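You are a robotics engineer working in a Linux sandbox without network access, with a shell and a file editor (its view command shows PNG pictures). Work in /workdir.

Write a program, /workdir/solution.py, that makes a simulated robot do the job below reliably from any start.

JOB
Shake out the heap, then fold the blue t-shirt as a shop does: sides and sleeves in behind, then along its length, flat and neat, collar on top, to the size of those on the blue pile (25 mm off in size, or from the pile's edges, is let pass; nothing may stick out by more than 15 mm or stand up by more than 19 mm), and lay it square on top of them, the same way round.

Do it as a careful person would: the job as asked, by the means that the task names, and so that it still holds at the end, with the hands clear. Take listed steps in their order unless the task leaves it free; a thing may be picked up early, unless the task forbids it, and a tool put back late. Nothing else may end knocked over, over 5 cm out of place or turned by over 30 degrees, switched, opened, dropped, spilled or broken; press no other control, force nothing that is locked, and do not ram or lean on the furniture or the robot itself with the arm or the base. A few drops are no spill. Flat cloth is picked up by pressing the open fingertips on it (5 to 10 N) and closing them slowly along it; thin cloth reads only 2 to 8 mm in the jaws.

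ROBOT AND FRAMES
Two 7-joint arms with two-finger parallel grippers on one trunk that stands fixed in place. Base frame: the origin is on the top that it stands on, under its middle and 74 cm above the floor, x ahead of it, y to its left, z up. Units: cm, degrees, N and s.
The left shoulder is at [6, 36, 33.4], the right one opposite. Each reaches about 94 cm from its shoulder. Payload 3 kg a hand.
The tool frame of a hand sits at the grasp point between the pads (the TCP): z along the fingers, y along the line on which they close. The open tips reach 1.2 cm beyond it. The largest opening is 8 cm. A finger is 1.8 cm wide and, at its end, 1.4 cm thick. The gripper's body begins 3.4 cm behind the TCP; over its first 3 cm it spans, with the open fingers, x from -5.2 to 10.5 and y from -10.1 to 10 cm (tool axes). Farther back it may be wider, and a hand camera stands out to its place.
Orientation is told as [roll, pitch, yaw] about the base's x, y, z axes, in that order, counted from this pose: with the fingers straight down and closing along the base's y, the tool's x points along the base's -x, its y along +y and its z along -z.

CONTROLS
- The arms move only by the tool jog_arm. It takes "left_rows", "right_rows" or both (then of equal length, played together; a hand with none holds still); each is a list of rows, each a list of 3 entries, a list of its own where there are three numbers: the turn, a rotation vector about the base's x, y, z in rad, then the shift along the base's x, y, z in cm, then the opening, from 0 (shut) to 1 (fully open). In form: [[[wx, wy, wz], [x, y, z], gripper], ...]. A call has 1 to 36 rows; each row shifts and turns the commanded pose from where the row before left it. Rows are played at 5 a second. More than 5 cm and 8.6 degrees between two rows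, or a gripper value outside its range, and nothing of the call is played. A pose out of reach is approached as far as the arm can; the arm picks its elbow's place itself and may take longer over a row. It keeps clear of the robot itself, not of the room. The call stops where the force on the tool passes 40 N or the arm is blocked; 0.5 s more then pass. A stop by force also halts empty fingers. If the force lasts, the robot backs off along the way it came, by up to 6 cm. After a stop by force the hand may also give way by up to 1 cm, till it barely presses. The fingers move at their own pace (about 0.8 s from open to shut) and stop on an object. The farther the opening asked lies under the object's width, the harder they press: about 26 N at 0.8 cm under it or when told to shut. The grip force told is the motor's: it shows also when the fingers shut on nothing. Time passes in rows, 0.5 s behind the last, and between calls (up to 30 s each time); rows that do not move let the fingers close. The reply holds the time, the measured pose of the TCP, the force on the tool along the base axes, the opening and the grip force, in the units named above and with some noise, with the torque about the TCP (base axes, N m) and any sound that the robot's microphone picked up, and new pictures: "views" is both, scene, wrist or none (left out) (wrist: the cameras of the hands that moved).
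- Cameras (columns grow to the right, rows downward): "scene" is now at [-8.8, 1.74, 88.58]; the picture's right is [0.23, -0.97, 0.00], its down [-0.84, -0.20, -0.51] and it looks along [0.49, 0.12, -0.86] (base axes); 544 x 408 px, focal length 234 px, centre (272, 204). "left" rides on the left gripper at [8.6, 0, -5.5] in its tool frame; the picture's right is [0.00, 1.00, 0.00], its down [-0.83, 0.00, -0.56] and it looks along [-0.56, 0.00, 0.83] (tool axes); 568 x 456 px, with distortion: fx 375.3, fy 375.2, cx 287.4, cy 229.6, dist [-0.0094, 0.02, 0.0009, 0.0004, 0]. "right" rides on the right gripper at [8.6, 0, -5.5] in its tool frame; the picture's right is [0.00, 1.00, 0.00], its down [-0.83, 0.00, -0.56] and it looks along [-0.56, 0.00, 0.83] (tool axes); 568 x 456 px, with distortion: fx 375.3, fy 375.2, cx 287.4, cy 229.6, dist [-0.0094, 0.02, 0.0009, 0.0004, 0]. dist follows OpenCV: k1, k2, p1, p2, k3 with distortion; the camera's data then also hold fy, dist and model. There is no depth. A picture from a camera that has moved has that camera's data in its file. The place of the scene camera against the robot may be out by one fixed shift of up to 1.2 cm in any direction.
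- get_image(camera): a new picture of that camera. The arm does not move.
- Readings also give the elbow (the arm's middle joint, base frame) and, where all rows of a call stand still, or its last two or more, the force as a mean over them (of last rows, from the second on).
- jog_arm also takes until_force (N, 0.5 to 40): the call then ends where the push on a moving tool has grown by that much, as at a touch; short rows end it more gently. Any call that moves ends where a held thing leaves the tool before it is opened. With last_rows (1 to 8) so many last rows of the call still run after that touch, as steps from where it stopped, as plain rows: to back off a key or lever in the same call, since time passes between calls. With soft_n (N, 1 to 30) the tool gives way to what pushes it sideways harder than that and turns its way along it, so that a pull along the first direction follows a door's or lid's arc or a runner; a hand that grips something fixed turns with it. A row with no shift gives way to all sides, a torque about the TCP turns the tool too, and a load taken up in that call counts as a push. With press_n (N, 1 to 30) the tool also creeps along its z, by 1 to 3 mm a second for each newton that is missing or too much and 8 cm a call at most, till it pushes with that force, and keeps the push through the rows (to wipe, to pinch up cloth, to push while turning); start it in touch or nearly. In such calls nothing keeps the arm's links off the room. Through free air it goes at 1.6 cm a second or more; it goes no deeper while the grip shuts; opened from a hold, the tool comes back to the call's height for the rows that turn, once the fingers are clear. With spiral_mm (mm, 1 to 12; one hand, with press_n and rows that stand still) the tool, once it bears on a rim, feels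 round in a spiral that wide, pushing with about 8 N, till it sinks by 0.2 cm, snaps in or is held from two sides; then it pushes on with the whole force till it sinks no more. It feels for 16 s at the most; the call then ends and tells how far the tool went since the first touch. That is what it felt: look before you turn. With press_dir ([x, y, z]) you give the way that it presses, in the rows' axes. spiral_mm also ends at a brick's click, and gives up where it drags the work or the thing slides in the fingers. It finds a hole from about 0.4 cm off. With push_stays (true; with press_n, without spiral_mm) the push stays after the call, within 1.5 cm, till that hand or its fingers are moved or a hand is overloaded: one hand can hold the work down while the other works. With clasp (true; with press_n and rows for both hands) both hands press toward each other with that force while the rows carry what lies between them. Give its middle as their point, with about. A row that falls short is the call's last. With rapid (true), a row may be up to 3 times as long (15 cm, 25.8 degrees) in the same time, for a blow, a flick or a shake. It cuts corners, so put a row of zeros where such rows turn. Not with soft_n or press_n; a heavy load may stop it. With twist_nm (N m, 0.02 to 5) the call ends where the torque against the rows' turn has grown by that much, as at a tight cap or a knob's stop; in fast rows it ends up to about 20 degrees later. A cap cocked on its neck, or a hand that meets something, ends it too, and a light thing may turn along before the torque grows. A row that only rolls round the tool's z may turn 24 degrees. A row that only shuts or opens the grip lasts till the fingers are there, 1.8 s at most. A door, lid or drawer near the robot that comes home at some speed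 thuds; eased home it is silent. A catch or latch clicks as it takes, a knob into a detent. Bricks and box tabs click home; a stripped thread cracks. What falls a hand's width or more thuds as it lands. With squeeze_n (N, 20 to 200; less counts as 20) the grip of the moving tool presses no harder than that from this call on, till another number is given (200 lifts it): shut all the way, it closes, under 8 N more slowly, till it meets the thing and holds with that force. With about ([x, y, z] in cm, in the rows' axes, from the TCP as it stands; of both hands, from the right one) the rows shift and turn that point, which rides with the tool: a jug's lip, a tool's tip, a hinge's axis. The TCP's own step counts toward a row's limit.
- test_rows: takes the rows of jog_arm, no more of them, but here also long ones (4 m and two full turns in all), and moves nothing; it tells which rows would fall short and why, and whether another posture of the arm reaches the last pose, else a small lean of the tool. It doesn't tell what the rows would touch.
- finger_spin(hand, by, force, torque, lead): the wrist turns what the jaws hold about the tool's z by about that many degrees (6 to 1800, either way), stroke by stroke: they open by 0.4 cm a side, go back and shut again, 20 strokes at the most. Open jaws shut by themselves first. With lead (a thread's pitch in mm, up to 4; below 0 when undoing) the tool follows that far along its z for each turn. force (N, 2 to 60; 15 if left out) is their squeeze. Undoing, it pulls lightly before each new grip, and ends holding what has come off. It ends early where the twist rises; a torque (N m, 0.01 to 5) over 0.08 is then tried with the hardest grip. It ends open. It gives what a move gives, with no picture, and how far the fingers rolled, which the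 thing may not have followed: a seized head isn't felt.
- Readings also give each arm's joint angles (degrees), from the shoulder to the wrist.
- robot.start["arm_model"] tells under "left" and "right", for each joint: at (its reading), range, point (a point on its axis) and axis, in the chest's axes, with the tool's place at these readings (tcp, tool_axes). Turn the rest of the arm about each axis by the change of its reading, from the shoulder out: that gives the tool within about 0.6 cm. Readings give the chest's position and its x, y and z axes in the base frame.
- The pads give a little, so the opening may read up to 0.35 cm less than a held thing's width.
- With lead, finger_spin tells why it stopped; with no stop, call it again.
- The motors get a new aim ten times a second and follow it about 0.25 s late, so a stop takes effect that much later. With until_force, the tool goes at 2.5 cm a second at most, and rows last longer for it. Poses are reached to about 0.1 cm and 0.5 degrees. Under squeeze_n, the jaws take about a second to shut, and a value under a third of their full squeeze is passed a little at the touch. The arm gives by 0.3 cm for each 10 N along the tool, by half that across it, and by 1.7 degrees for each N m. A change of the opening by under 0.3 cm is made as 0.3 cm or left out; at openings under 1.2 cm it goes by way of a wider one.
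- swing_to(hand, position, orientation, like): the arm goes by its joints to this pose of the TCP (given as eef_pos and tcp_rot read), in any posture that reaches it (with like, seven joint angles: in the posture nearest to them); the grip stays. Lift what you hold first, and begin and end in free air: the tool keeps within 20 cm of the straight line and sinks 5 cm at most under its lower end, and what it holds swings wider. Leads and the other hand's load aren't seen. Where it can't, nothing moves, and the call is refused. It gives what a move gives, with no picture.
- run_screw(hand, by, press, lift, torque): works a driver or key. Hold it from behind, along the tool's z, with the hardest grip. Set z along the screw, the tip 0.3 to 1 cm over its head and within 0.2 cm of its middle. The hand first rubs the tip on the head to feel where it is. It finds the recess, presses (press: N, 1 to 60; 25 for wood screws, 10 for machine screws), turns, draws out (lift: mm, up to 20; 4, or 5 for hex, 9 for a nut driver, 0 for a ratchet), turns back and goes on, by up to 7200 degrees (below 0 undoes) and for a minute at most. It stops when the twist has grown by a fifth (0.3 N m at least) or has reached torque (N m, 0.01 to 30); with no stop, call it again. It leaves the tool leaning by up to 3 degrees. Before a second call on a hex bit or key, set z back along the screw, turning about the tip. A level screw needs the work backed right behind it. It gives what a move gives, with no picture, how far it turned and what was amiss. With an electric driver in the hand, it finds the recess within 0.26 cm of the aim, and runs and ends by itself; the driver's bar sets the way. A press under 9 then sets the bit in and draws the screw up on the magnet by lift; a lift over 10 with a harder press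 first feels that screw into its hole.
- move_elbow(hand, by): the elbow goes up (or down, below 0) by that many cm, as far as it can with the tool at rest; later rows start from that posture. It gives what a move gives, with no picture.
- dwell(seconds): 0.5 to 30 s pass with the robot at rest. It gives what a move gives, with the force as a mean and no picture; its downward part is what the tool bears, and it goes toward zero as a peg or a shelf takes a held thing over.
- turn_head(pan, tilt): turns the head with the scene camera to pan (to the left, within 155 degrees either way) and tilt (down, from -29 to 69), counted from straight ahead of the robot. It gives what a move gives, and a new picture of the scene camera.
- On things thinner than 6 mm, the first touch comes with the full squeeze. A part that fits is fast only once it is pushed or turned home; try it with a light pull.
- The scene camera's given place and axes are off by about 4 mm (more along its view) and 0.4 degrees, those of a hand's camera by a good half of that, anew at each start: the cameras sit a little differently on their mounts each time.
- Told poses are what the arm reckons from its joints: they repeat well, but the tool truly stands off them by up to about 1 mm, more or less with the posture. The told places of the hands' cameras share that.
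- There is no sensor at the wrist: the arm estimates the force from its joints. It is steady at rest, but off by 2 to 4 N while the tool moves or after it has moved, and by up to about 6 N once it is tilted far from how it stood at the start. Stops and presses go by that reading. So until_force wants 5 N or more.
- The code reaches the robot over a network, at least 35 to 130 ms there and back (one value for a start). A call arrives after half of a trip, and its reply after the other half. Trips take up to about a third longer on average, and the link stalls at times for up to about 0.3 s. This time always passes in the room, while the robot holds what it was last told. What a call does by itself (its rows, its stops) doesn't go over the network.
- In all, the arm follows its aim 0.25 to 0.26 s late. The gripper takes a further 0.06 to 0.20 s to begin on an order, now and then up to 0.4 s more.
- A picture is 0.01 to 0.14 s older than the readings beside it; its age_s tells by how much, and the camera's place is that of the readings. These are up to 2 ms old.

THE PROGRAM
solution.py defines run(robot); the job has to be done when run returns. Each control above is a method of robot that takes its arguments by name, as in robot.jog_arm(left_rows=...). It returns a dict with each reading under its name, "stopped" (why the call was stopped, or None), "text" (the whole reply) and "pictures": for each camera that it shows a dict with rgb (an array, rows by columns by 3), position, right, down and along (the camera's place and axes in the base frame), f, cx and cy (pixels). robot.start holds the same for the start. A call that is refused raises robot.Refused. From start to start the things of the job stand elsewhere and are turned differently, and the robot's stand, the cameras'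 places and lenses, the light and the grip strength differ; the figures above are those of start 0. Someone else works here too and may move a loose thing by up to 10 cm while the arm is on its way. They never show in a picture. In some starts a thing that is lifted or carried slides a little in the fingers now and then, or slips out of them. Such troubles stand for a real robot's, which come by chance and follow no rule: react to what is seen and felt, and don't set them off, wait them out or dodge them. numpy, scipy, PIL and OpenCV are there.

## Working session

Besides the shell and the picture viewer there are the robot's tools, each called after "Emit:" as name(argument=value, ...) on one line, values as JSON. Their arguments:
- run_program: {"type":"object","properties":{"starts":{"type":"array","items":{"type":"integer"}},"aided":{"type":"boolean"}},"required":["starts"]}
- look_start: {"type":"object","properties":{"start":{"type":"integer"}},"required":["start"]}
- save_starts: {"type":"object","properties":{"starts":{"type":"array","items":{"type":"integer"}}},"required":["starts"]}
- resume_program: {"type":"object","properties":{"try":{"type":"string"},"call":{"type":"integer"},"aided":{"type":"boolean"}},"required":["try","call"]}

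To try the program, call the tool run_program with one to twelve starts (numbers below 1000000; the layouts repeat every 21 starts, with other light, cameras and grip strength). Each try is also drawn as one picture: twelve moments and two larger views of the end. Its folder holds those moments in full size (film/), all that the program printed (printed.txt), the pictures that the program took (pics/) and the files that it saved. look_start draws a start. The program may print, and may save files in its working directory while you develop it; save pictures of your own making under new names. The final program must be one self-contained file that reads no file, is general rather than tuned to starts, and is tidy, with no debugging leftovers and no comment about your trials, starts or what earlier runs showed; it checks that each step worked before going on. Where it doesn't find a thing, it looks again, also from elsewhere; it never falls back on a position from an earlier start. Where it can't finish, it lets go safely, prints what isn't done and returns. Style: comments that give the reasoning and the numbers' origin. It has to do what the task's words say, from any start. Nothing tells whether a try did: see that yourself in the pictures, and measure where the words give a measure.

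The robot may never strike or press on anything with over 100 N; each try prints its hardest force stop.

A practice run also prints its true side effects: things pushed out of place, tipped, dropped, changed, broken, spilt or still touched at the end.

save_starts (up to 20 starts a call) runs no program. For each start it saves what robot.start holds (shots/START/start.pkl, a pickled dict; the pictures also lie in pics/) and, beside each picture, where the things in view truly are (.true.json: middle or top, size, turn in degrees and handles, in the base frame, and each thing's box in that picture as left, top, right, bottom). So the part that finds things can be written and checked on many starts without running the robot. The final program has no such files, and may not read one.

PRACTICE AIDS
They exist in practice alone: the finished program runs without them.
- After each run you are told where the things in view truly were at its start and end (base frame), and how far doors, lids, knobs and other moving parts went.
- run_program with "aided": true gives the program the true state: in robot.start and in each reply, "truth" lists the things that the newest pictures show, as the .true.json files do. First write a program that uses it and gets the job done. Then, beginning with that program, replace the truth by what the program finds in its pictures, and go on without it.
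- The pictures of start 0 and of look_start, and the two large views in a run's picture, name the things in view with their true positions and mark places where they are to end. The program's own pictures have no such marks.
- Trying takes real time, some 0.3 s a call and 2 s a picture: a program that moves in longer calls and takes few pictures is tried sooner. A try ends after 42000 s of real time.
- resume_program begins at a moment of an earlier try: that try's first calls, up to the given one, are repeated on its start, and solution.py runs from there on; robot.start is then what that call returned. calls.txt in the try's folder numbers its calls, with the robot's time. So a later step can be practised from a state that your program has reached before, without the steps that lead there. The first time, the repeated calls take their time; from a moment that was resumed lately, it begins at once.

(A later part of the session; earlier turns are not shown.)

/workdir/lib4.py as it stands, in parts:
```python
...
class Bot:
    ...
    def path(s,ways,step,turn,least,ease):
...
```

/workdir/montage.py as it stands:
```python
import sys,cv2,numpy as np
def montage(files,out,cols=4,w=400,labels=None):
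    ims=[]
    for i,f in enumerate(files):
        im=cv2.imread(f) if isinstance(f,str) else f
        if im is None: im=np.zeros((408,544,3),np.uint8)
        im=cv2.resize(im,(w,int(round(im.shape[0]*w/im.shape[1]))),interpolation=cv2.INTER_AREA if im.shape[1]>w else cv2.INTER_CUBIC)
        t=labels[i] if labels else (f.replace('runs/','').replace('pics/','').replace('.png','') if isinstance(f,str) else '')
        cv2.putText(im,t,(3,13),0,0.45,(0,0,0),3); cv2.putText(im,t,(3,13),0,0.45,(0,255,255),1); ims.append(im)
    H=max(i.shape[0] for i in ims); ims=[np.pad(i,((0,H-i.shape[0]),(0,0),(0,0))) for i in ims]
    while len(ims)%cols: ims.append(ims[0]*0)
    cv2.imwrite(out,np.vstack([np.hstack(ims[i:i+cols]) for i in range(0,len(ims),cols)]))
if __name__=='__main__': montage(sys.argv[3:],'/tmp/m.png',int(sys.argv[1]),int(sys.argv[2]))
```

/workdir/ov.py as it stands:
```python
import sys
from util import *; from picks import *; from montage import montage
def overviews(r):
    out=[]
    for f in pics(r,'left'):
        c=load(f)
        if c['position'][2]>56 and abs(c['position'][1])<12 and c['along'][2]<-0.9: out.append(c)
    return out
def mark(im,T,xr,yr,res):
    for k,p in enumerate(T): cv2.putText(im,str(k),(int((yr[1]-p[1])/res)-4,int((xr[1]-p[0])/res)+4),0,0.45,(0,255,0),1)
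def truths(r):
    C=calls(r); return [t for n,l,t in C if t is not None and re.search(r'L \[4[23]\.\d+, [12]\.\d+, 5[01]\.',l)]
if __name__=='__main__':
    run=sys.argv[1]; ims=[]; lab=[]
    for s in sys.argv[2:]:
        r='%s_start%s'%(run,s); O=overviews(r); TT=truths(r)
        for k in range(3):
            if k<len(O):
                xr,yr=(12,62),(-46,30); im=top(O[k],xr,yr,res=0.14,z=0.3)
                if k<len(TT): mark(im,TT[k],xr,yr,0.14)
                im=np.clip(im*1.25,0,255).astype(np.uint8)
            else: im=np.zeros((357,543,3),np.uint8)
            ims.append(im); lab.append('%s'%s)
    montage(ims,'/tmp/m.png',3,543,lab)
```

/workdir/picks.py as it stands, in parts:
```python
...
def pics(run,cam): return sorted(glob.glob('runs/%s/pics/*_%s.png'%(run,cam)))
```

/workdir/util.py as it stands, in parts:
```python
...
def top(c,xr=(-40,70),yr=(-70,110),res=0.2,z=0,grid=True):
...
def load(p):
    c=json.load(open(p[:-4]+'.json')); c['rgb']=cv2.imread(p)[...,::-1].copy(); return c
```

View /workdir/runs/014_start3/film.png

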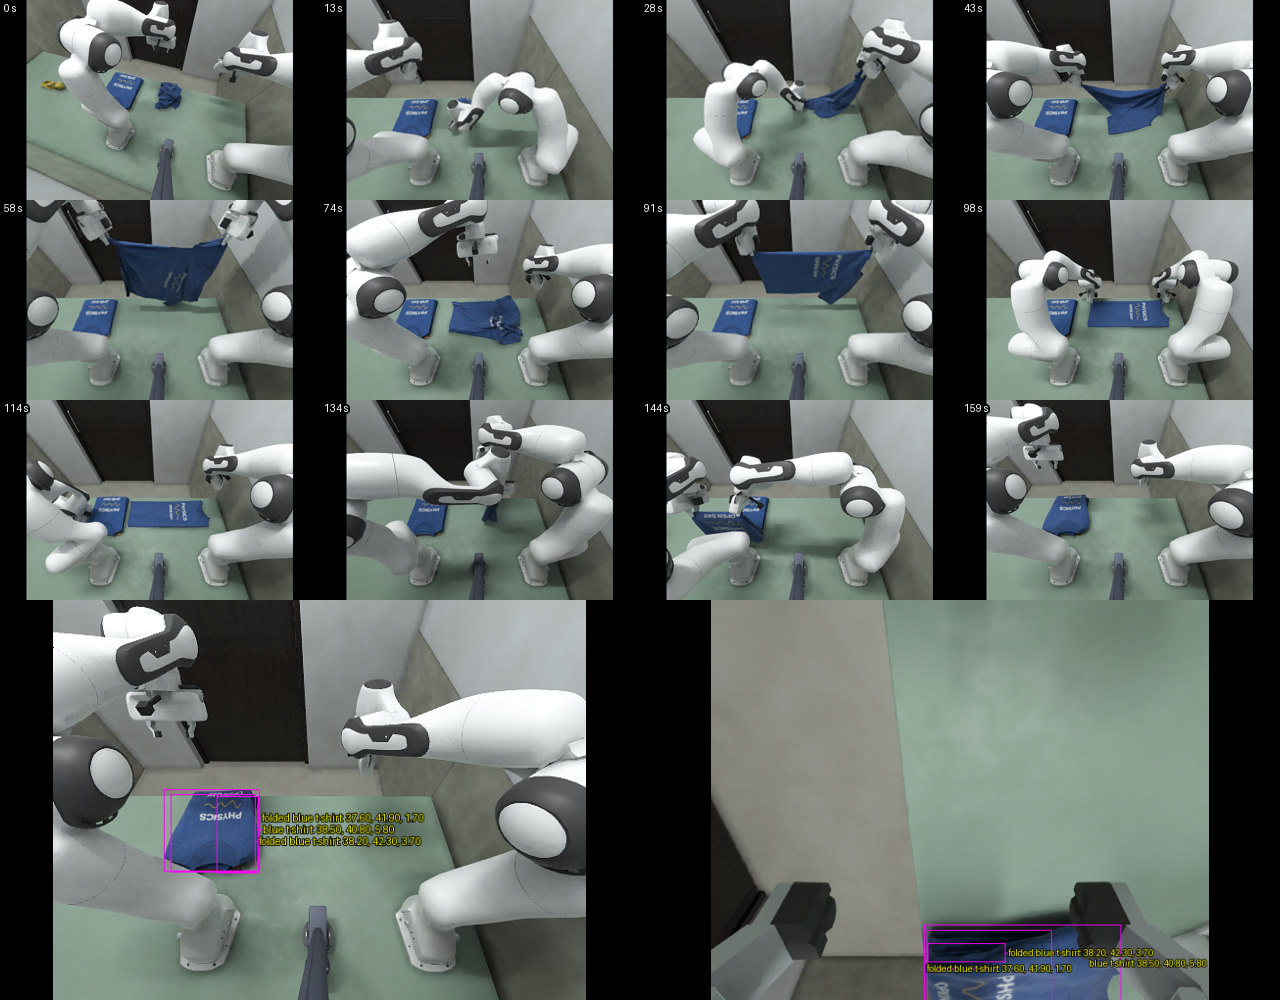

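```bash
cd /workdir && cat picks.py && sed -i 's/L \\\[4\[23\]\\.\\d+, \[12\]\\.\\d+, 5\[01\]\\./L \\[4[23]\\.\\d+, -?[012]\\.\\d+, 5[01]\\./' ov.py && grep -n "re.search" ov.py && cat > ov2.py <<'E'
import sys
from ov import *
run=sys.argv[1]; ims=[]; lab=[]
for s in sys.argv[2:]:
    r='%s_start%s'%(run,s); O=overviews(r); TT=truths(r)
    for k in range(2):
        if k<len(O):
            xr,yr=(12,62),(-46,30); im=top(O[k],xr,yr,res=0.16,z=0.3)
            if k<len(TT): mark(im,TT[k],xr,yr,0.16)
            im=np.clip(im*1.25,0,255).astype(np.uint8)
        else: im=np.zeros((313,475,3),np.uint8)
        ims.append(im); lab.append('%s'%s)
montage(ims,'/tmp/m.png',4,475,lab)
E
python3 ov2.py 014 0 8 4 3 11 1 5 9 10
```

```text
import re,glob,json,sys
import numpy as np
def calls(run):
    """list of (n, line, truth or None)"""
    out=[]
    for l in open('runs/%s/log.txt'%run):
        m=re.match(r'(\d+) (\w+) t=',l)
        if m: out.append([int(m.group(1)),l,None])
        elif l.startswith('   truth') and out:
            a=re.findall(r'-?\d+\.\d+',l); out[-1][2]=np.array(a[:15],float).reshape(5,3)
    return out
def pics(run,cam): return sorted(glob.glob('runs/%s/pics/*_%s.png'%(run,cam)))
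12:    C=calls(r); return [t for n,l,t in C if t is not None and re.search(r'L \[4[23]\.\d+, -?[012]\.\d+, 5[01]\.',l)]
```

View /tmp/m.png

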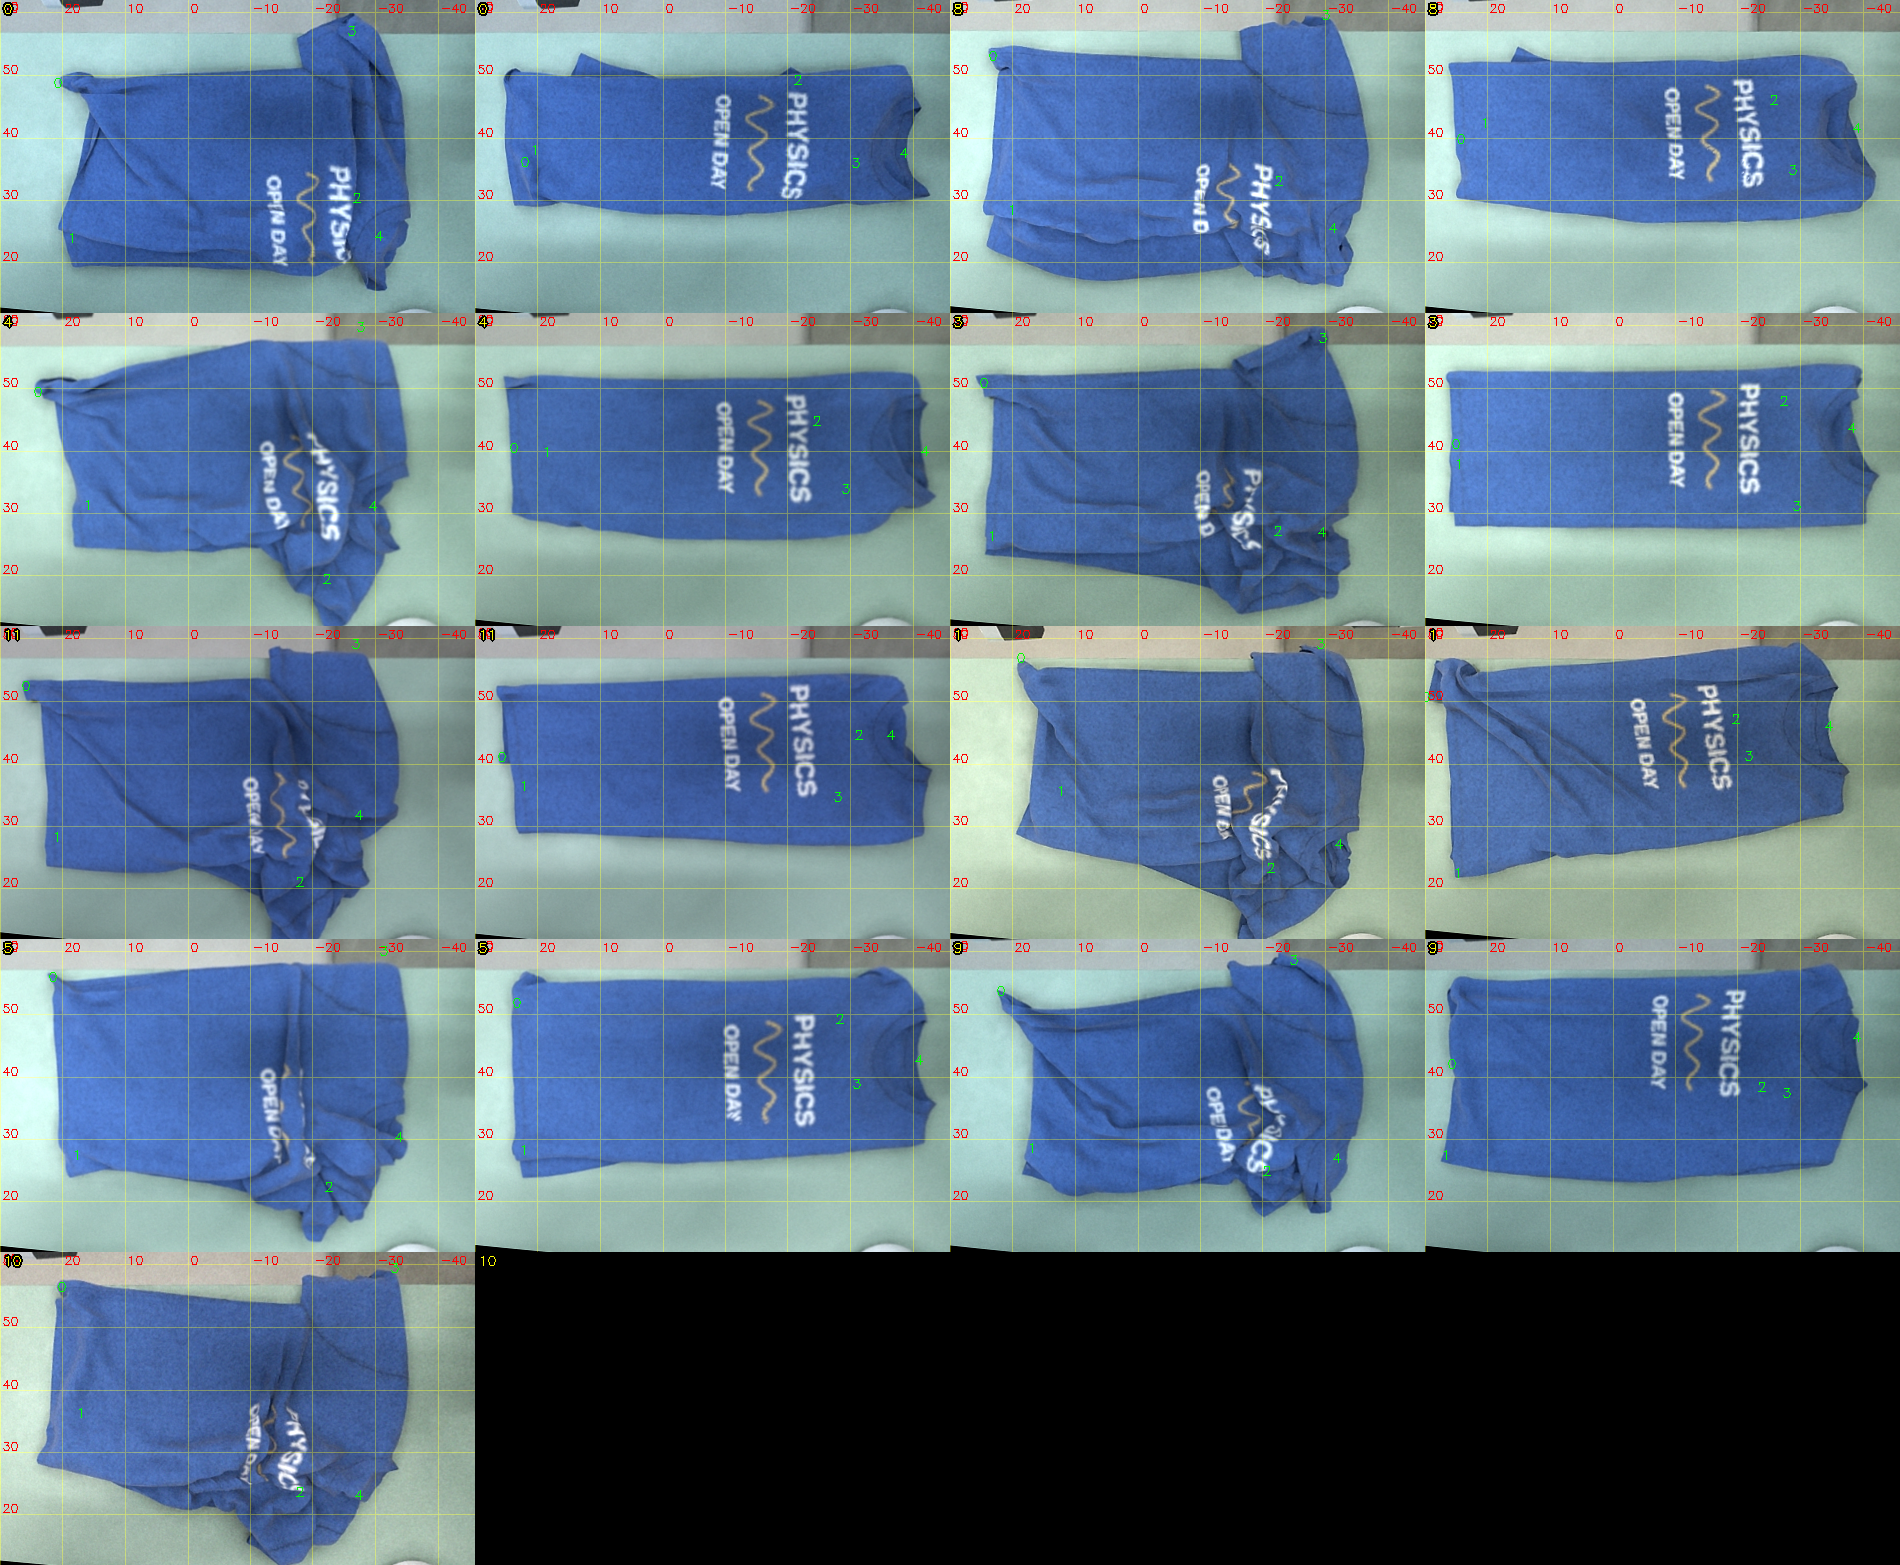

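```bash
cd /workdir && cat > pk.py <<'E'
import sys
from util import *; from picks import *; from montage import montage
run=sys.argv[1]; ims=[]; lab=[]
for s in sys.argv[2:]:
    r='%s_start%s'%(run,s); c=load(pics(r,'left')[-1])
    im=top(c,(12,62),(18,68),res=0.1,z=6.0); ims.append(np.clip(im*1.3,0,255).astype(np.uint8)); lab.append(s)
montage(ims,'/tmp/m.png',3,500,lab)
E
python3 pk.py 014 0 3 4 5 8 11
```

```text
(no output)
```

View /tmp/m.png

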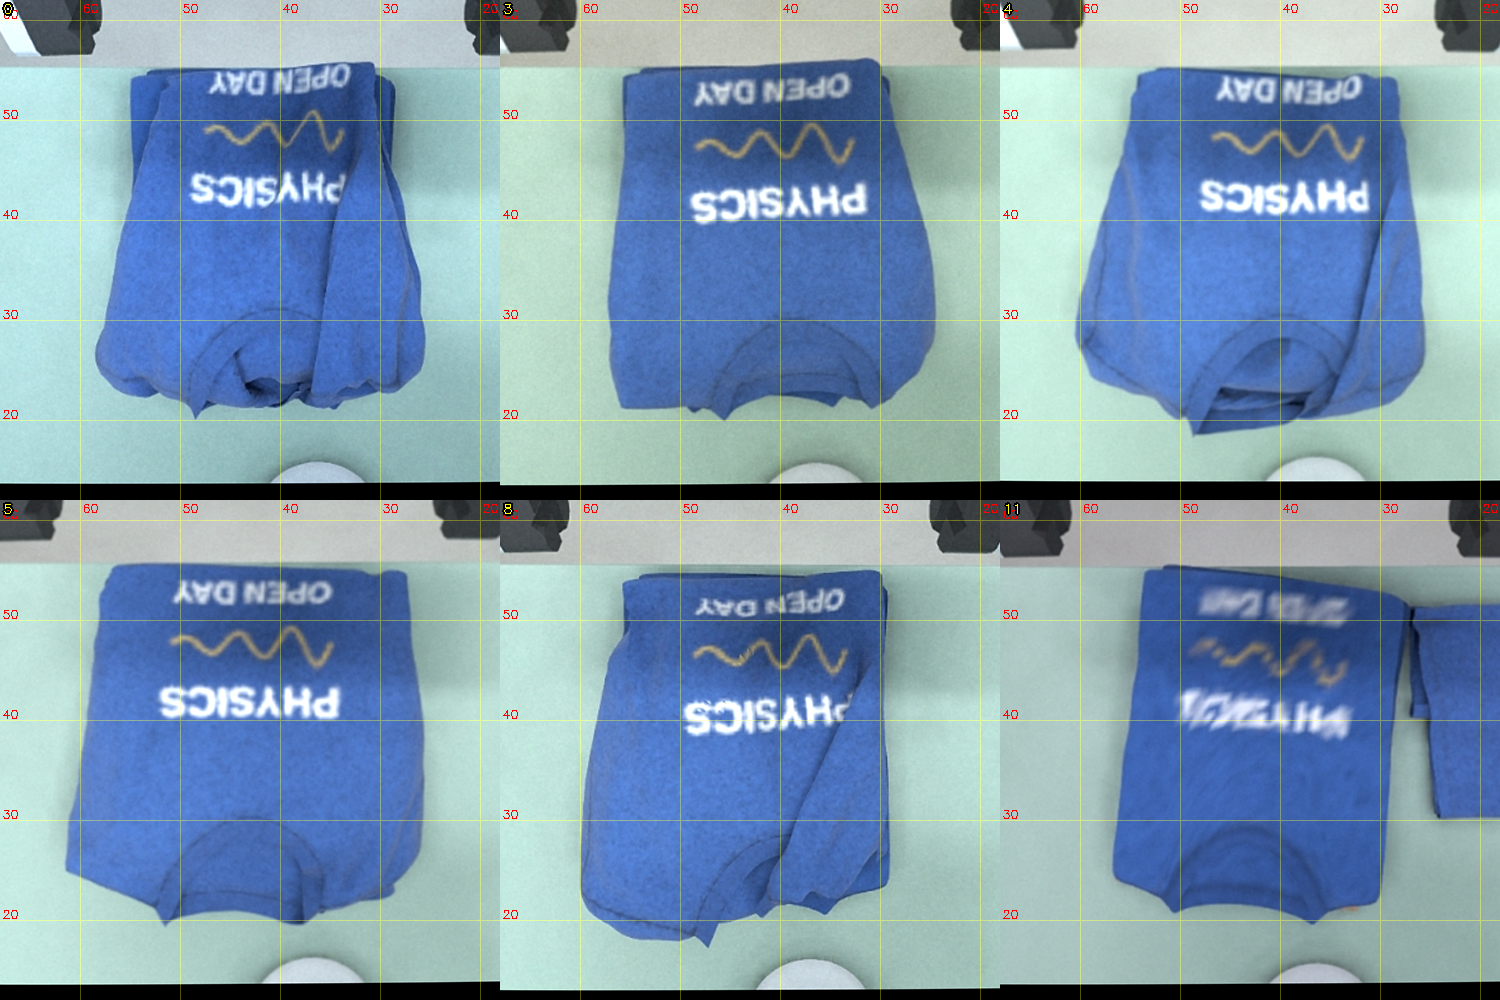

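```bash
cd /workdir && cat > /tmp/c.py <<'E'
import sys; sys.path.insert(0,'/workdir')
import cv2,glob
from montage import montage
ims=[];lab=[]
for s in (3,8,5):
    F=sorted(glob.glob('runs/014_start%d/pics/*_scene.png'%s))[-5:]
    for f in F:
        im=cv2.imread(f)[110:330,90:370]; ims.append(cv2.convertScaleAbs(im,alpha=1.3)); lab.append('%d %s'%(s,f[-13:-10]))
montage(ims,'/tmp/m.png',5,390,lab)
E
python3 /tmp/c.py; ./lg 014_start3 190 | tail -32
```

```text
47 jog_arm t=115.3 real=2 L [45.46,62.24,16.03] [-15,0,-90] 7.96 F [-1.0,-1.7,-1.2] R [49.99,-37.88,25.92] [10,0,90] 7.99 F [-0.4,0.7,1.7] 
48 jog_arm t=117.2 real=2 L [47.01,41.99,44.94] [0,34,0] 7.96 F [-0.6,0.7,-2.0] R [49.99,-37.9,25.92] [10,0,90] 7.99 F [-0.6,0.9,1.0] 
pile Rect(38.0 42.0 a=1.2 35.3x27.6)
     [('folde',[38.2,42.3,3.7],91.0),('folde',[37.6,41.9,1.7],89.0)]
49 jog_arm t=119.3 real=1 L [35.65,0.34,25.99] [0,5,0] 6.77 F [-1.7,-1.4,-2.4] R [50.86,-29.73,24.05] [6,-8,140] 6.81 F [-1.0,0.8,0.9] 
50 jog_arm t=121.3 real=1 L [35.65,0.28,26.03] [0,5,0] 6.77 F [-0.9,-1.0,-1.7] R [50.9,-11.8,18.06] [0,-20,180] 6.81 F [-1.8,2.4,0.3] 
   posture left 3 -> 3.30 of 3 wound [  2 -10  46 137  14  54  39] [ 50  -7  -1 138   5  53  46]
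51 swing_to t=123.5 real=2 L [35.62,0.24,26.0] [0,5,0] 6.77 F [-1.0,-0.7,1.5] R [50.9,-11.81,18.05] [0,-20,180] 6.81 F [-1.8,2.5,0.4] 
52 jog_arm t=124.8 real=1 L [29.64,-7.6,8.47] [0,-5,0] 6.77 F [-0.6,0.4,-0.5] R [50.93,-7.67,8.63] [0,-20,-180] 6.81 F [0.2,-0.4,0.7] 
53 jog_arm t=126.0 real=15 L [29.62,-7.83,1.67] [0,-5,0] 6.77 F [-0.5,0.2,3.7] R [50.95,-7.7,1.92] [0,-20,-180] 6.81 F [-1.6,0.9,6.8] 
54 jog_arm t=131.7 real=142 L [29.61,-7.86,1.7] [-1,-5,0] 0.63 F [0.1,-2.7,5.8] R [50.98,-7.69,1.91] [0,-20,-180] 0.67 F [-1.4,1.6,8.6] 
   truth [[41.7,22.0,0.2],[38.5,21.8,0.2],[48.5,-25.4,0.1],[31.3,-26.9,1.0]] [43.7,-35.8,0.2] 0.44 3.7
middle pinch 0.85 0.63 0.67 w 21.3
55 jog_arm t=134.1 real=54 L [31.6,-7.6,37.79] [0,-5,0] 0.63 F [-0.5,-2.2,-2.8] R [54.23,-7.78,37.64] [0,-20,180] 0.63 F [-1.9,1.7,-0.5] 
   truth [[49.9,-8.0,4.1],[34.9,-7.7,5.1],[43.9,-7.4,12.3],[39.6,-9.5,11.1]] [45.1,-10.7,5.4] 0.08 39.0
56 jog_arm t=137.4 real=70 L [42.96,18.68,42.02] [-22,-5,-89] 0.63 F [-1.1,-4.2,-2.5] R [42.98,-4.0,41.98] [23,-19,86] 0.63 F [0.9,3.6,-0.7] 
   truth [[42.6,-0.9,8.2],[42.7,16.1,9.1],[42.7,7.7,16.1],[40.6,9.0,14.7]] [39.7,5.1,10.0] 0.08 43.1
57 jog_arm t=139.7 real=55 L [35.72,53.41,41.71] [-25,-5,-88] 0.63 F [-0.3,-4.7,-2.7] R [36.29,30.5,41.83] [26,-21,87] 0.63 F [0.0,2.7,-0.6] 
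   truth [[35.2,33.6,7.9],[34.2,51.5,8.8],[34.3,44.0,15.3],[32.6,43.1,14.4]] [32.4,39.6,9.8] 0.08 42.8
   posture left 3 -> 5.26 of 5  [ 49 -48 -55 124 -29 113 -81] [  -3  -24  -20  126  -11  101 -108]
58 swing_to t=142.0 real=46 L [35.76,53.32,41.68] [-25,-5,-88] 0.63 F [-2.1,-2.4,-0.3] R [36.29,30.51,41.85] [26,-21,87] 0.63 F [0.2,1.8,-1.3] 
59 jog_arm t=144.4 real=47 L [20.6,53.07,36.83] [-40,-5,-87] 0.63 F [-0.7,-2.5,-1.1] R [21.06,30.34,36.76] [42,-19,84] 0.63 F [0.1,2.8,1.5] 
   truth [[19.4,31.8,2.9],[18.2,51.3,4.0],[18.3,43.2,10.8],[16.8,40.9,8.8]] [16.1,39.6,5.2] 0.08 37.7
60 jog_arm t=147.5 real=75 L [53.2,53.82,7.65] [-31,-5,-88] 0.63 F [-1.6,-1.9,-0.3] R [53.73,30.93,7.84] [1,-39,94] 0.63 F [-0.6,1.5,2.3] 
   truth [[22.3,29.1,5.2],[22.8,51.4,6.0],[29.3,42.5,6.6],[26.8,39.9,6.0]] [23.0,38.4,4.9] 0.28 9.2
61 jog_arm t=154.3 real=151 L [58.16,50.91,19.67] [-30,-5,-88] 2.81 F [-1.6,-1.2,-3.5] R [58.72,27.99,19.74] [1,-39,94] 2.81 F [1.4,1.6,0.6] 
62 jog_arm t=156.9 real=2 L [58.17,50.93,19.65] [-31,-5,-88] 2.81 F [-2.2,-1.4,-1.7] R [50.08,-14.85,30.01] [0,0,90] 7.99 F [1.2,0.1,0.2] 
63 jog_arm t=158.9 real=2 L [46.98,41.99,45.05] [0,34,0] 7.99 F [0.5,-2.4,-3.8] R [50.07,-14.85,30.01] [0,0,90] 7.99 F [1.7,0.2,-0.4] 
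pile Rect(38.1 41.2 a=2.7 34.8x32.2)
     [('folde',[38.2,42.3,3.7],91.0),('folde',[37.6,41.9,1.7],89.0)]
top [9.2]
   truth [[22.4,29.0,5.2],[22.8,51.4,6.0],[29.3,42.5,6.6],[26.8,39.8,6.0]] [23.1,38.4,4.9] 0.29 9.2
```

View /tmp/m.png

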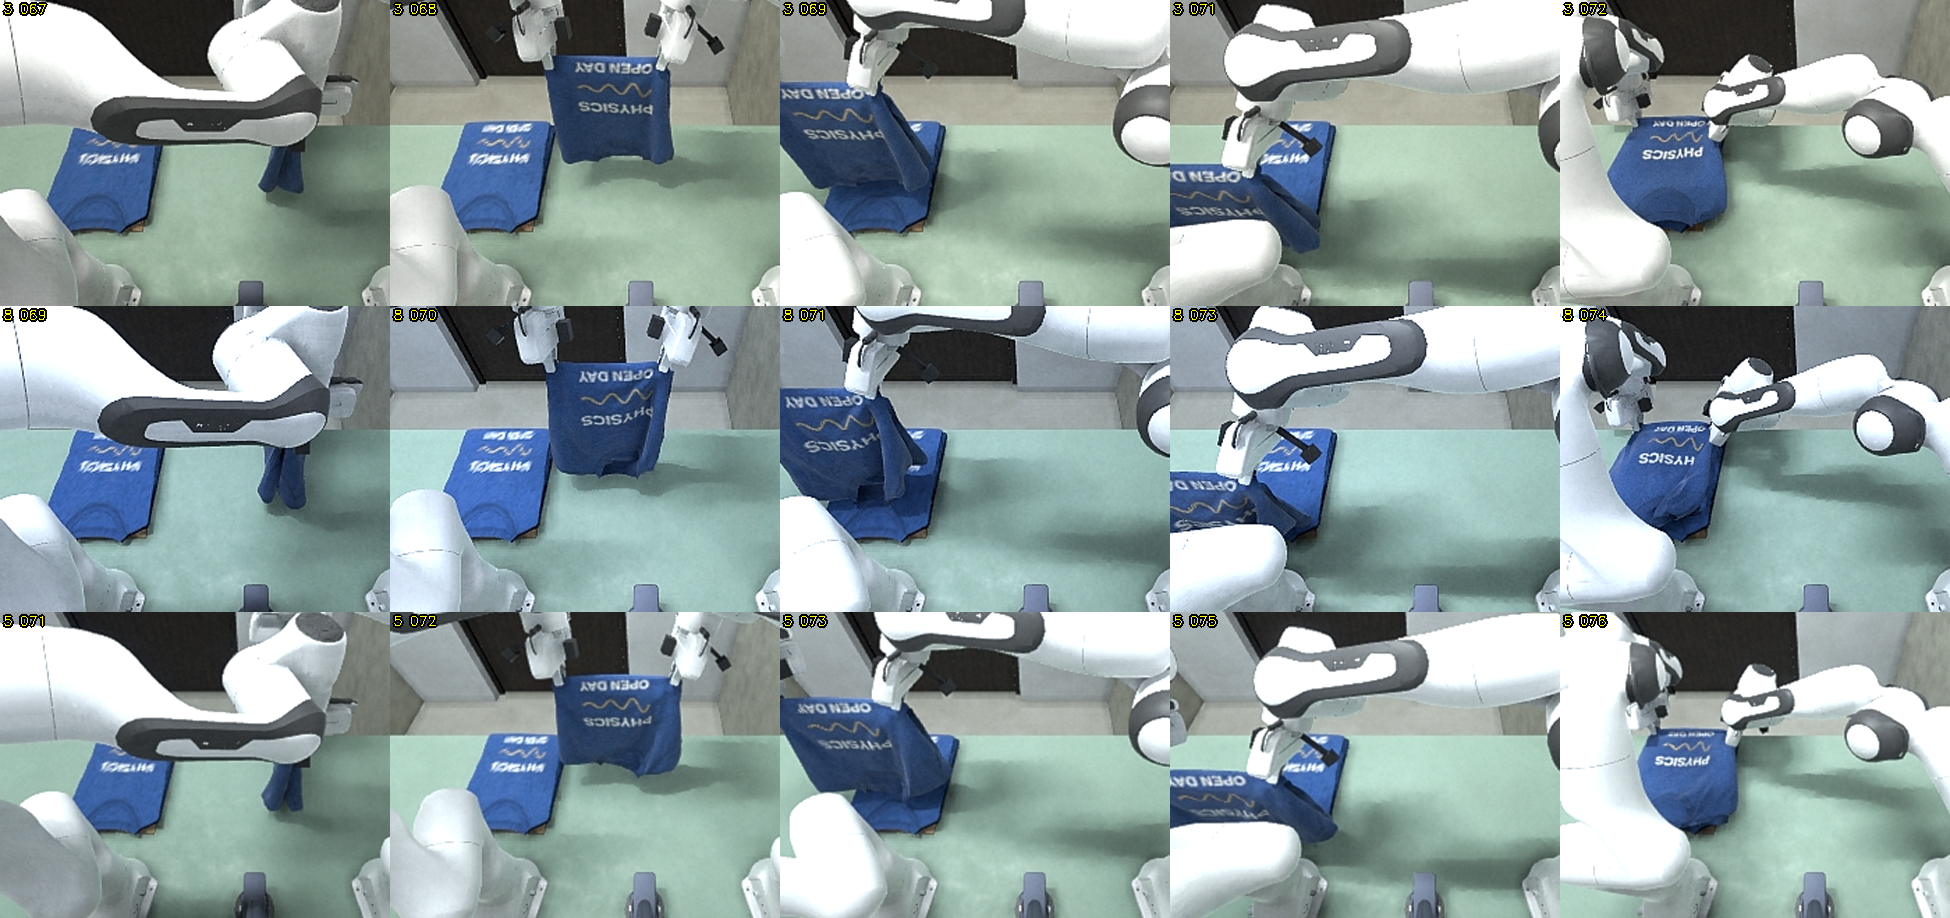

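```bash
cd /workdir && python3 montage.py 3 620 runs/014_start3/pics/049_left.png runs/014_start3/pics/049_right.png runs/014_start3/pics/051_right.png runs/014_start3/pics/064_left.png runs/014_start3/pics/064_right.png runs/014_start3/pics/065_right.png runs/014_start3/pics/042_left.png runs/014_start3/pics/042_right.png runs/014_start3/pics/072_left.png; ./lg 014_start3 190 | sed -n 42,62p
```

```text
   truth [[49.6,29.0,24.2],[32.7,4.4,0.9],[47.3,-21.2,4.6],[21.1,6.3,0.8]] [37.0,-23.9,0.2] 0.41 26.7
  held {'left': (0,1.7),'right': (3,1.7)} t 50.9
25 jog_arm t=54.6 real=101 L [46.98,18.05,59.96] [-13,-20,-88] 0.41 F [-2.0,-1.0,-4.1] R [46.97,-24.16,59.89] [13,-20,88] 0.44 F [-1.0,1.4,-2.0] 
   posture right 30 -> 30.03 of 38  [ 10 -14  -4  95  21 109 -79] [ 10 -14  -4  95  21 109 -79]
26 jog_arm t=58.4 real=77 L [46.97,24.49,59.95] [-13,-20,-88] 0.41 F [0.0,-1.7,-2.7] R [47.0,-30.51,59.92] [13,-20,88] 0.44 F [-0.4,3.1,0.3] stopped in row 15 (left hand): the force on the t
27 jog_arm t=59.7 real=25 L [47.05,23.3,60.07] [-13,-20,-88] 0.41 F [-0.1,-0.6,-2.7] R [47.04,-29.32,69.95] [13,-20,88] 0.44 F [0.1,2.5,-1.5] 
28 jog_arm t=63.5 real=77 L [47.02,23.29,60.02] [-13,-20,-88] 0.41 F [-0.4,-2.2,-1.8] R [47.01,-29.32,69.83] [13,-20,88] 0.44 F [-0.1,2.2,-0.5] 
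   truth [[46.7,24.0,58.5],[48.3,24.9,19.9],[49.7,-21.3,2.1],[46.7,-30.5,68.7]] [43.0,-31.6,33.6] 0.1 71.2
  held {'left': (0,1.7),'right': (3,1.7)} t 63.5
hang side span 55.0 print 0.043 [40 41 43 46 47 49 52 67 64 54] 68.0 77
29 jog_arm t=68.8 real=113 L [48.02,23.33,3.0] [-25,0,-90] 0.41 F [-1.3,-1.4,-1.4] R [58.01,-29.32,3.05] [25,0,90] 0.44 F [-0.3,1.8,-0.1] 
   truth [[47.5,24.5,2.0],[26.2,23.4,0.2],[27.1,-22.4,0.1],[57.5,-30.9,2.4]] [26.8,-29.2,1.7] 0.55 6.1
30 jog_arm t=71.4 real=43 L [51.06,23.28,15.03] [-25,0,-90] 4.0 F [-0.2,-0.3,-2.9] R [61.02,-29.37,15.08] [25,0,90] 3.96 F [-1.3,0.5,0.9] 
31 jog_arm t=74.4 real=3 L [43.05,0.05,50.94] [-9,27,-5] 7.99 F [-0.1,-0.3,-3.1] R [50.03,-37.9,25.93] [10,0,90] 7.96 F [1.3,0.8,0.6] 
   truth [[50.7,24.6,2.4],[26.2,23.4,0.2],[27.1,-22.4,0.1],[58.0,-29.6,1.7]] [26.9,-29.4,1.9] 0.57 6.1
seam 52.0 line [ 35.81 -35.  ] [42.   23.25]
32 jog_arm t=77.2 real=2 L [41.99,21.63,22.0] [0,0,-90] 4.7 F [-2.0,-0.8,-0.5] R [35.79,-33.42,21.99] [10,1,90] 4.66 F [0.7,0.5,0.7] 
33 jog_arm t=78.3 real=1 L [41.96,21.6,8.25] [0,0,-90] 4.7 F [0.3,-0.9,-1.2] R [35.86,-33.43,8.6] [8,32,94] 4.66 F [-0.1,1.9,2.5] 
34 jog_arm t=79.8 real=18 L [42.15,21.73,1.51] [0,0,-90] 4.7 F [-1.4,-0.8,1.7] R [35.84,-33.27,1.73] [-1,32,90] 4.66 F [-0.7,0.7,6.5] stopped in row 3 (left hand): the force on the tool pass
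35 jog_arm t=85.5 real=123 L [42.18,21.64,1.53] [0,0,-90] 0.52 F [-1.1,1.3,2.5] R [35.96,-33.27,1.78] [-1,32,90] 0.85 F [2.0,0.9,8.0] 
   truth [[51.2,25.2,1.3],[26.2,23.4,0.2],[27.1,-22.4,0.1],[56.8,-30.5,1.7]] [28.7,-30.0,1.4] 0.56 6.0
```

View /tmp/m.png

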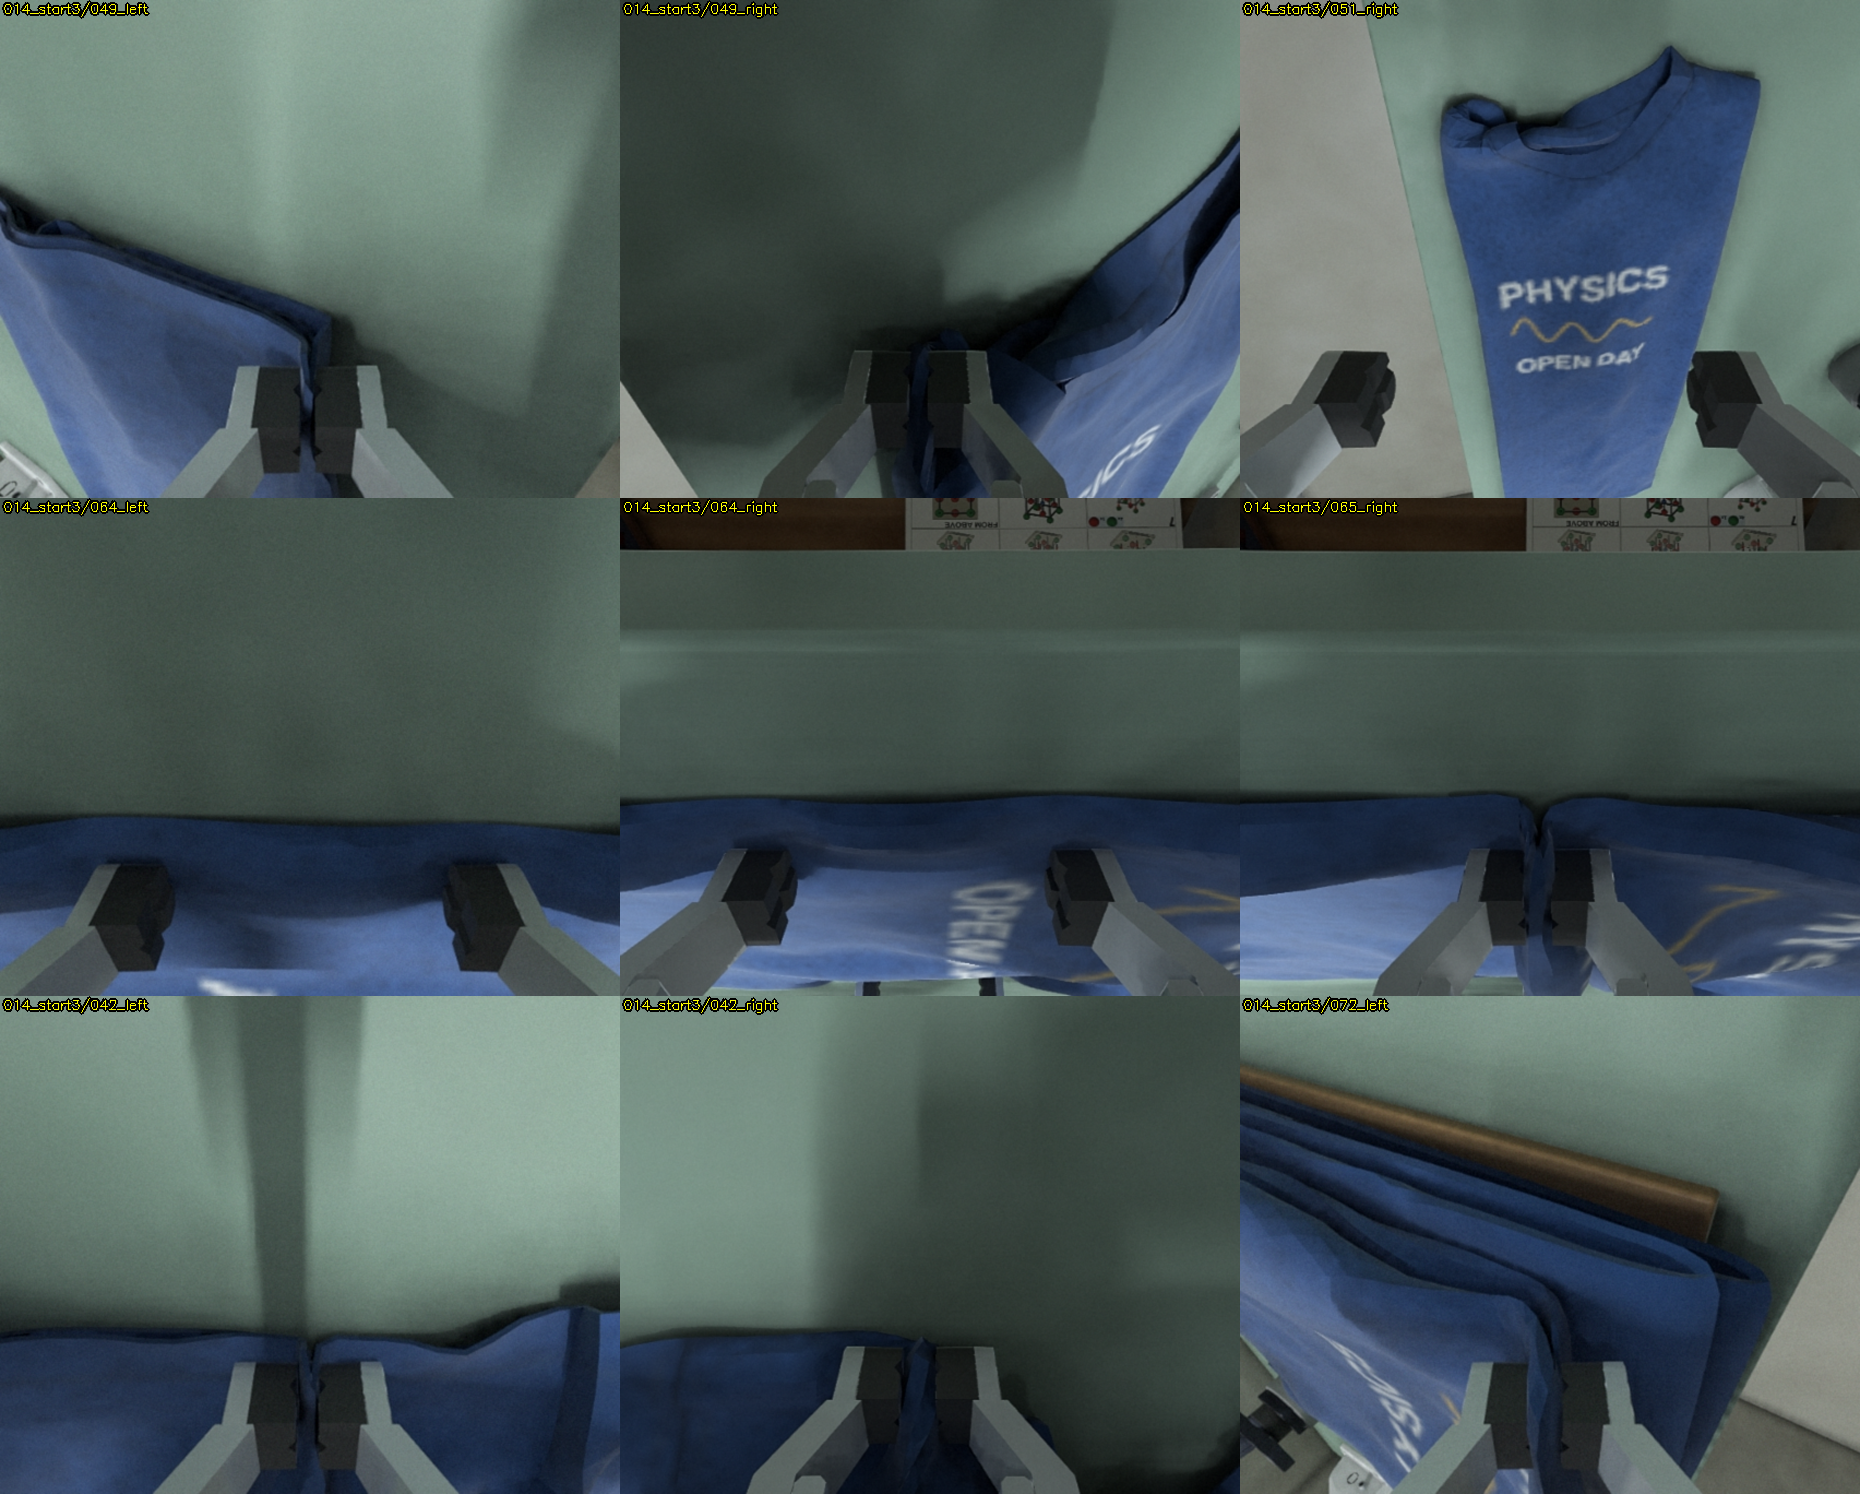

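```bash
cd /workdir && sed -n 45,66p runs/014_start3/calls.txt | cut -c1-170; cat mock.py | head -80; cat /tmp/d9.py; ls runs
```

```text
45 111.0 s jog_arm
46 113.7 s jog_arm
47 115.3 s jog_arm
48 117.2 s jog_arm
49 119.3 s jog_arm
50 121.3 s jog_arm
51 123.5 s swing_to
52 124.8 s jog_arm
53 126.0 s jog_arm
54 131.7 s jog_arm
55 134.1 s jog_arm
56 137.4 s jog_arm
57 139.7 s jog_arm
58 142.0 s swing_to
59 144.4 s jog_arm
60 147.5 s jog_arm
61 154.3 s jog_arm
62 156.9 s jog_arm
63 158.9 s jog_arm
"""Kinematic dry run: checks a program's moves for reach, elbow place and row limits."""
import numpy as np, pickle, copy
from kin import *
class Refused(Exception): pass
def segdist(a,b,c,d):
    t=np.linspace(0,1,9)[:,None]; return np.linalg.norm((a+(b-a)*t)[:,None]-(c+(d-c)*t)[None],axis=2).min()
class Mock:
    Refused=Refused
    def __init__(s,st=None,quiet=False):
        s.start=st or pickle.load(open('/workdir/shots/0/start.pkl','rb')); s.t=0; s.quiet=quiet
        s.q={h:np.array(s.start[h+'_joint angles'],float) for h in ARM}
        s.g={h:s.start[h+'_opening']/8 for h in ARM}
    def state(s):
        r=dict(s.start); r['time']=s.t; r['stopped']=None; r['text']=''
        for h,a in ARM.items():
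            p,R,P,_=a.fk(s.q[h]); r[h+'_eef_pos']=np.round(p,1).tolist(); r[h+'_tcp_rot']=np.round(to_rpy(R),1).tolist(); r[h+'_opening']=max(0.4,s.g[h]*8); r[h+'_joint angles']=s.q[h].tolist(); r[h+'_elbow']=P[3].tolist()
        return r
    def gap(s):
        S={}
        for h,a in ARM.items():
            p,R,P,_=a.fk(s.q[h]); z=R[:,2]; y=R[:,1]; x=R[:,0]
            S[h]=[(P[3],P[4],6),(P[4],P[6],6.5),(P[6],p-z*10,5),(p-z*7-y*7.5,p-z*7+y*7.5,3.2),(p-z*7,p-z*6+x*8.6,2.5),(p-z*3,p,1.5),(P[1],P[3],7),(P[0]*[1,1,0],P[0],8.5)]
        return min(segdist(a,b,c,d)-r-t for a,b,r in S['left'] for c,d,t in S['right'])
    def jog_arm(s,left_rows=None,right_rows=None,rapid=False,**k):
        R_={h:r for h,r in(('left',left_rows),('right',right_rows)) if r is not None}
        cur={h:ARM[h].fk(s.q[h])[:2] for h in R_}; worst={h:0 for h in R_}; E={h:[] for h in R_}; Q={h:[] for h in R_}; gap=99
        n=len(left_rows or right_rows); assert 1<=n<=36 and all(len(r)==n for r in R_.values())
        for i in range(n):
            for h,rows in R_.items():
                w,d,g=rows[i]; p,R=cur[h]
                assert np.linalg.norm(d)<=5*(3 if rapid else 1) and np.degrees(np.linalg.norm(w))<=8.6*(3 if rapid else 1) and 0<=g<=1
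                p=p+d; R=Rot.from_rotvec(w).as_matrix()@R; s.g[h]=g; cur[h]=(p,R)
                s.q[h],e,er,P=ARM[h].ik(s.q[h],p,R); worst[h]=max(worst[h],e,er/3); E[h]+=[P[3],P[4]]; Q[h].append(s.q[h])
            gap=min(gap,s.gap())
        for h in R_:
            e=np.array(E[h]); q=np.array(Q[h])
            flags=('SHORT %.1f '%worst[h] if worst[h]>0.3 else '')+('WALL ' if e[:,0].min()<-12 or e[::2,1].min()<-40.5 or e[:,1].min()<-46 else '')+('GAP %.1f '%gap if gap<3 else '')+('Q6 ' if q[:,5].min()<-10 else '')
            if flags or not s.quiet: print('   t=%.0f'%s.t,h,np.round(cur[h][0]),'q',np.round(s.q[h]).astype(int),'min x %.0f min y %.0f q4 %.0f'%(e[:,0].min(),e[:,1].min(),q[:,3].max()),flags)
        s.t+=0.2*n+0.6
        return s.state()
    def swing_to(s,hand,position,orientation,like=None):
        if not s.quiet: print('   swing',hand,np.round(np.array(like)).astype(int))
        s.q[hand]=ARM[hand].ik(like,np.array(position),rpy(*orientation))[0]; s.t+=1.5; return s.state()
    def move_elbow(s,hand,by): s.t+=1; return s.state()
    def test_rows(s,**k): return {'text':''}
    def get_image(s,camera): return s.state()
    def turn_head(s,**k): s.t+=1.3; return s.state()
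    def dwell(s,seconds): s.t+=seconds; return s.state()
import sys; sys.path.insert(0,'/workdir')
import os; os.chdir('/tmp')
from mock import Mock
exec(open('/workdir/solution.py').read())
def blob(x0,x1,y0,y1):
    X,Y=np.meshgrid(np.arange(x0,x1,.25),np.arange(y0,y1,.25)); return np.stack([X.ravel(),Y.ravel()],1)
for kind,lead in ((0,10),(2,16)):
  for h,tw,dep,yl,B in (('left',[-1,1],52,18,blob(22,50,-27,21)),('left',[-1,-1],52,-12,blob(22,50,-27,21)),('right',[-1,.6],44,0,blob(20,50,-27,9))):
    print('---',kind,h,tw)
    b=Bot(Mock(quiet=True)); b.kind=kind; b.lead=lead; b.op=0.7; b.pull=1; b.pile=None
    b.move(**both(lambda h:([47,-3+SG[h]*32,60],up(h,-12,20),0)))
    Q=[B,blob(22,53,-35,23),blob(26,53,-38,24)]; shirt_pts=lambda *a,**k:Q.pop(0)
    regrasp(b,h,tw,dep,yl)
    w=np.linalg.norm(b.pos('left')-b.pos('right'))
    b.move(**both(lambda h:([47,-3+SG[h]*w/2,60],up(h,-12,20),0)),rapid=True,step=7,turn=14)
    if h=='left': continue
    b.move(**both(lambda h:([47,-3+SG[h]*26,60+lead*(h=='right')],up(h,-12,20),0)))
    def stretch(b,limit):
        b.move(**both(lambda h:([b.pos(h)[0],-7+SG[h]*29,b.pos(h)[2]],None,0)),step=0.5,ease=False); return 58
    tuck(b,fold_line(b,lay_face_up(b))); s=strip(b)
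    push(b,Rect((33,60),5),Rect((38,42),0)); b.move(left=([47,42,45],rpy(0,34,0),1),**FAST)
    lay_packet(b,halve(b,*s),Rect((38,42),0)); b.move(left=([47,42,45],rpy(0,34,0),1),**FAST)
002_start1
003_start0
004_start0
004_start1
005_start0
005_start1
005_start10
005_start2
005_start3
005_start4
005_start6
005_start9
006_start0
006_start11
006_start3
007_start0
007_start1
007_start10
007_start13
007_start18
007_start2
007_start3
007_start4
007_start5
007_start6
007_start7
007_start9
008_start0
008_start1
008_start2
008_start3
009_start0
009_start1
009_start10
009_start11
009_start2
009_start3
009_start4
009_start5
009_start6
009_start7
009_start8
009_start9
010_start0
010_start1
010_start10
010_start11
010_start2
010_start3
010_start4
010_start5
010_start6
010_start7
010_start8
010_start9
011_start2
012_start4
013_start0
013_start1
013_start10
013_start11
013_start2
013_start3
013_start4
013_start5
013_start6
013_start7
013_start8
013_start9
014_start0
014_start1
014_start10
014_start11
014_start2
014_start3
014_start4
014_start5
014_start6
014_start7
014_start8
014_start9
```

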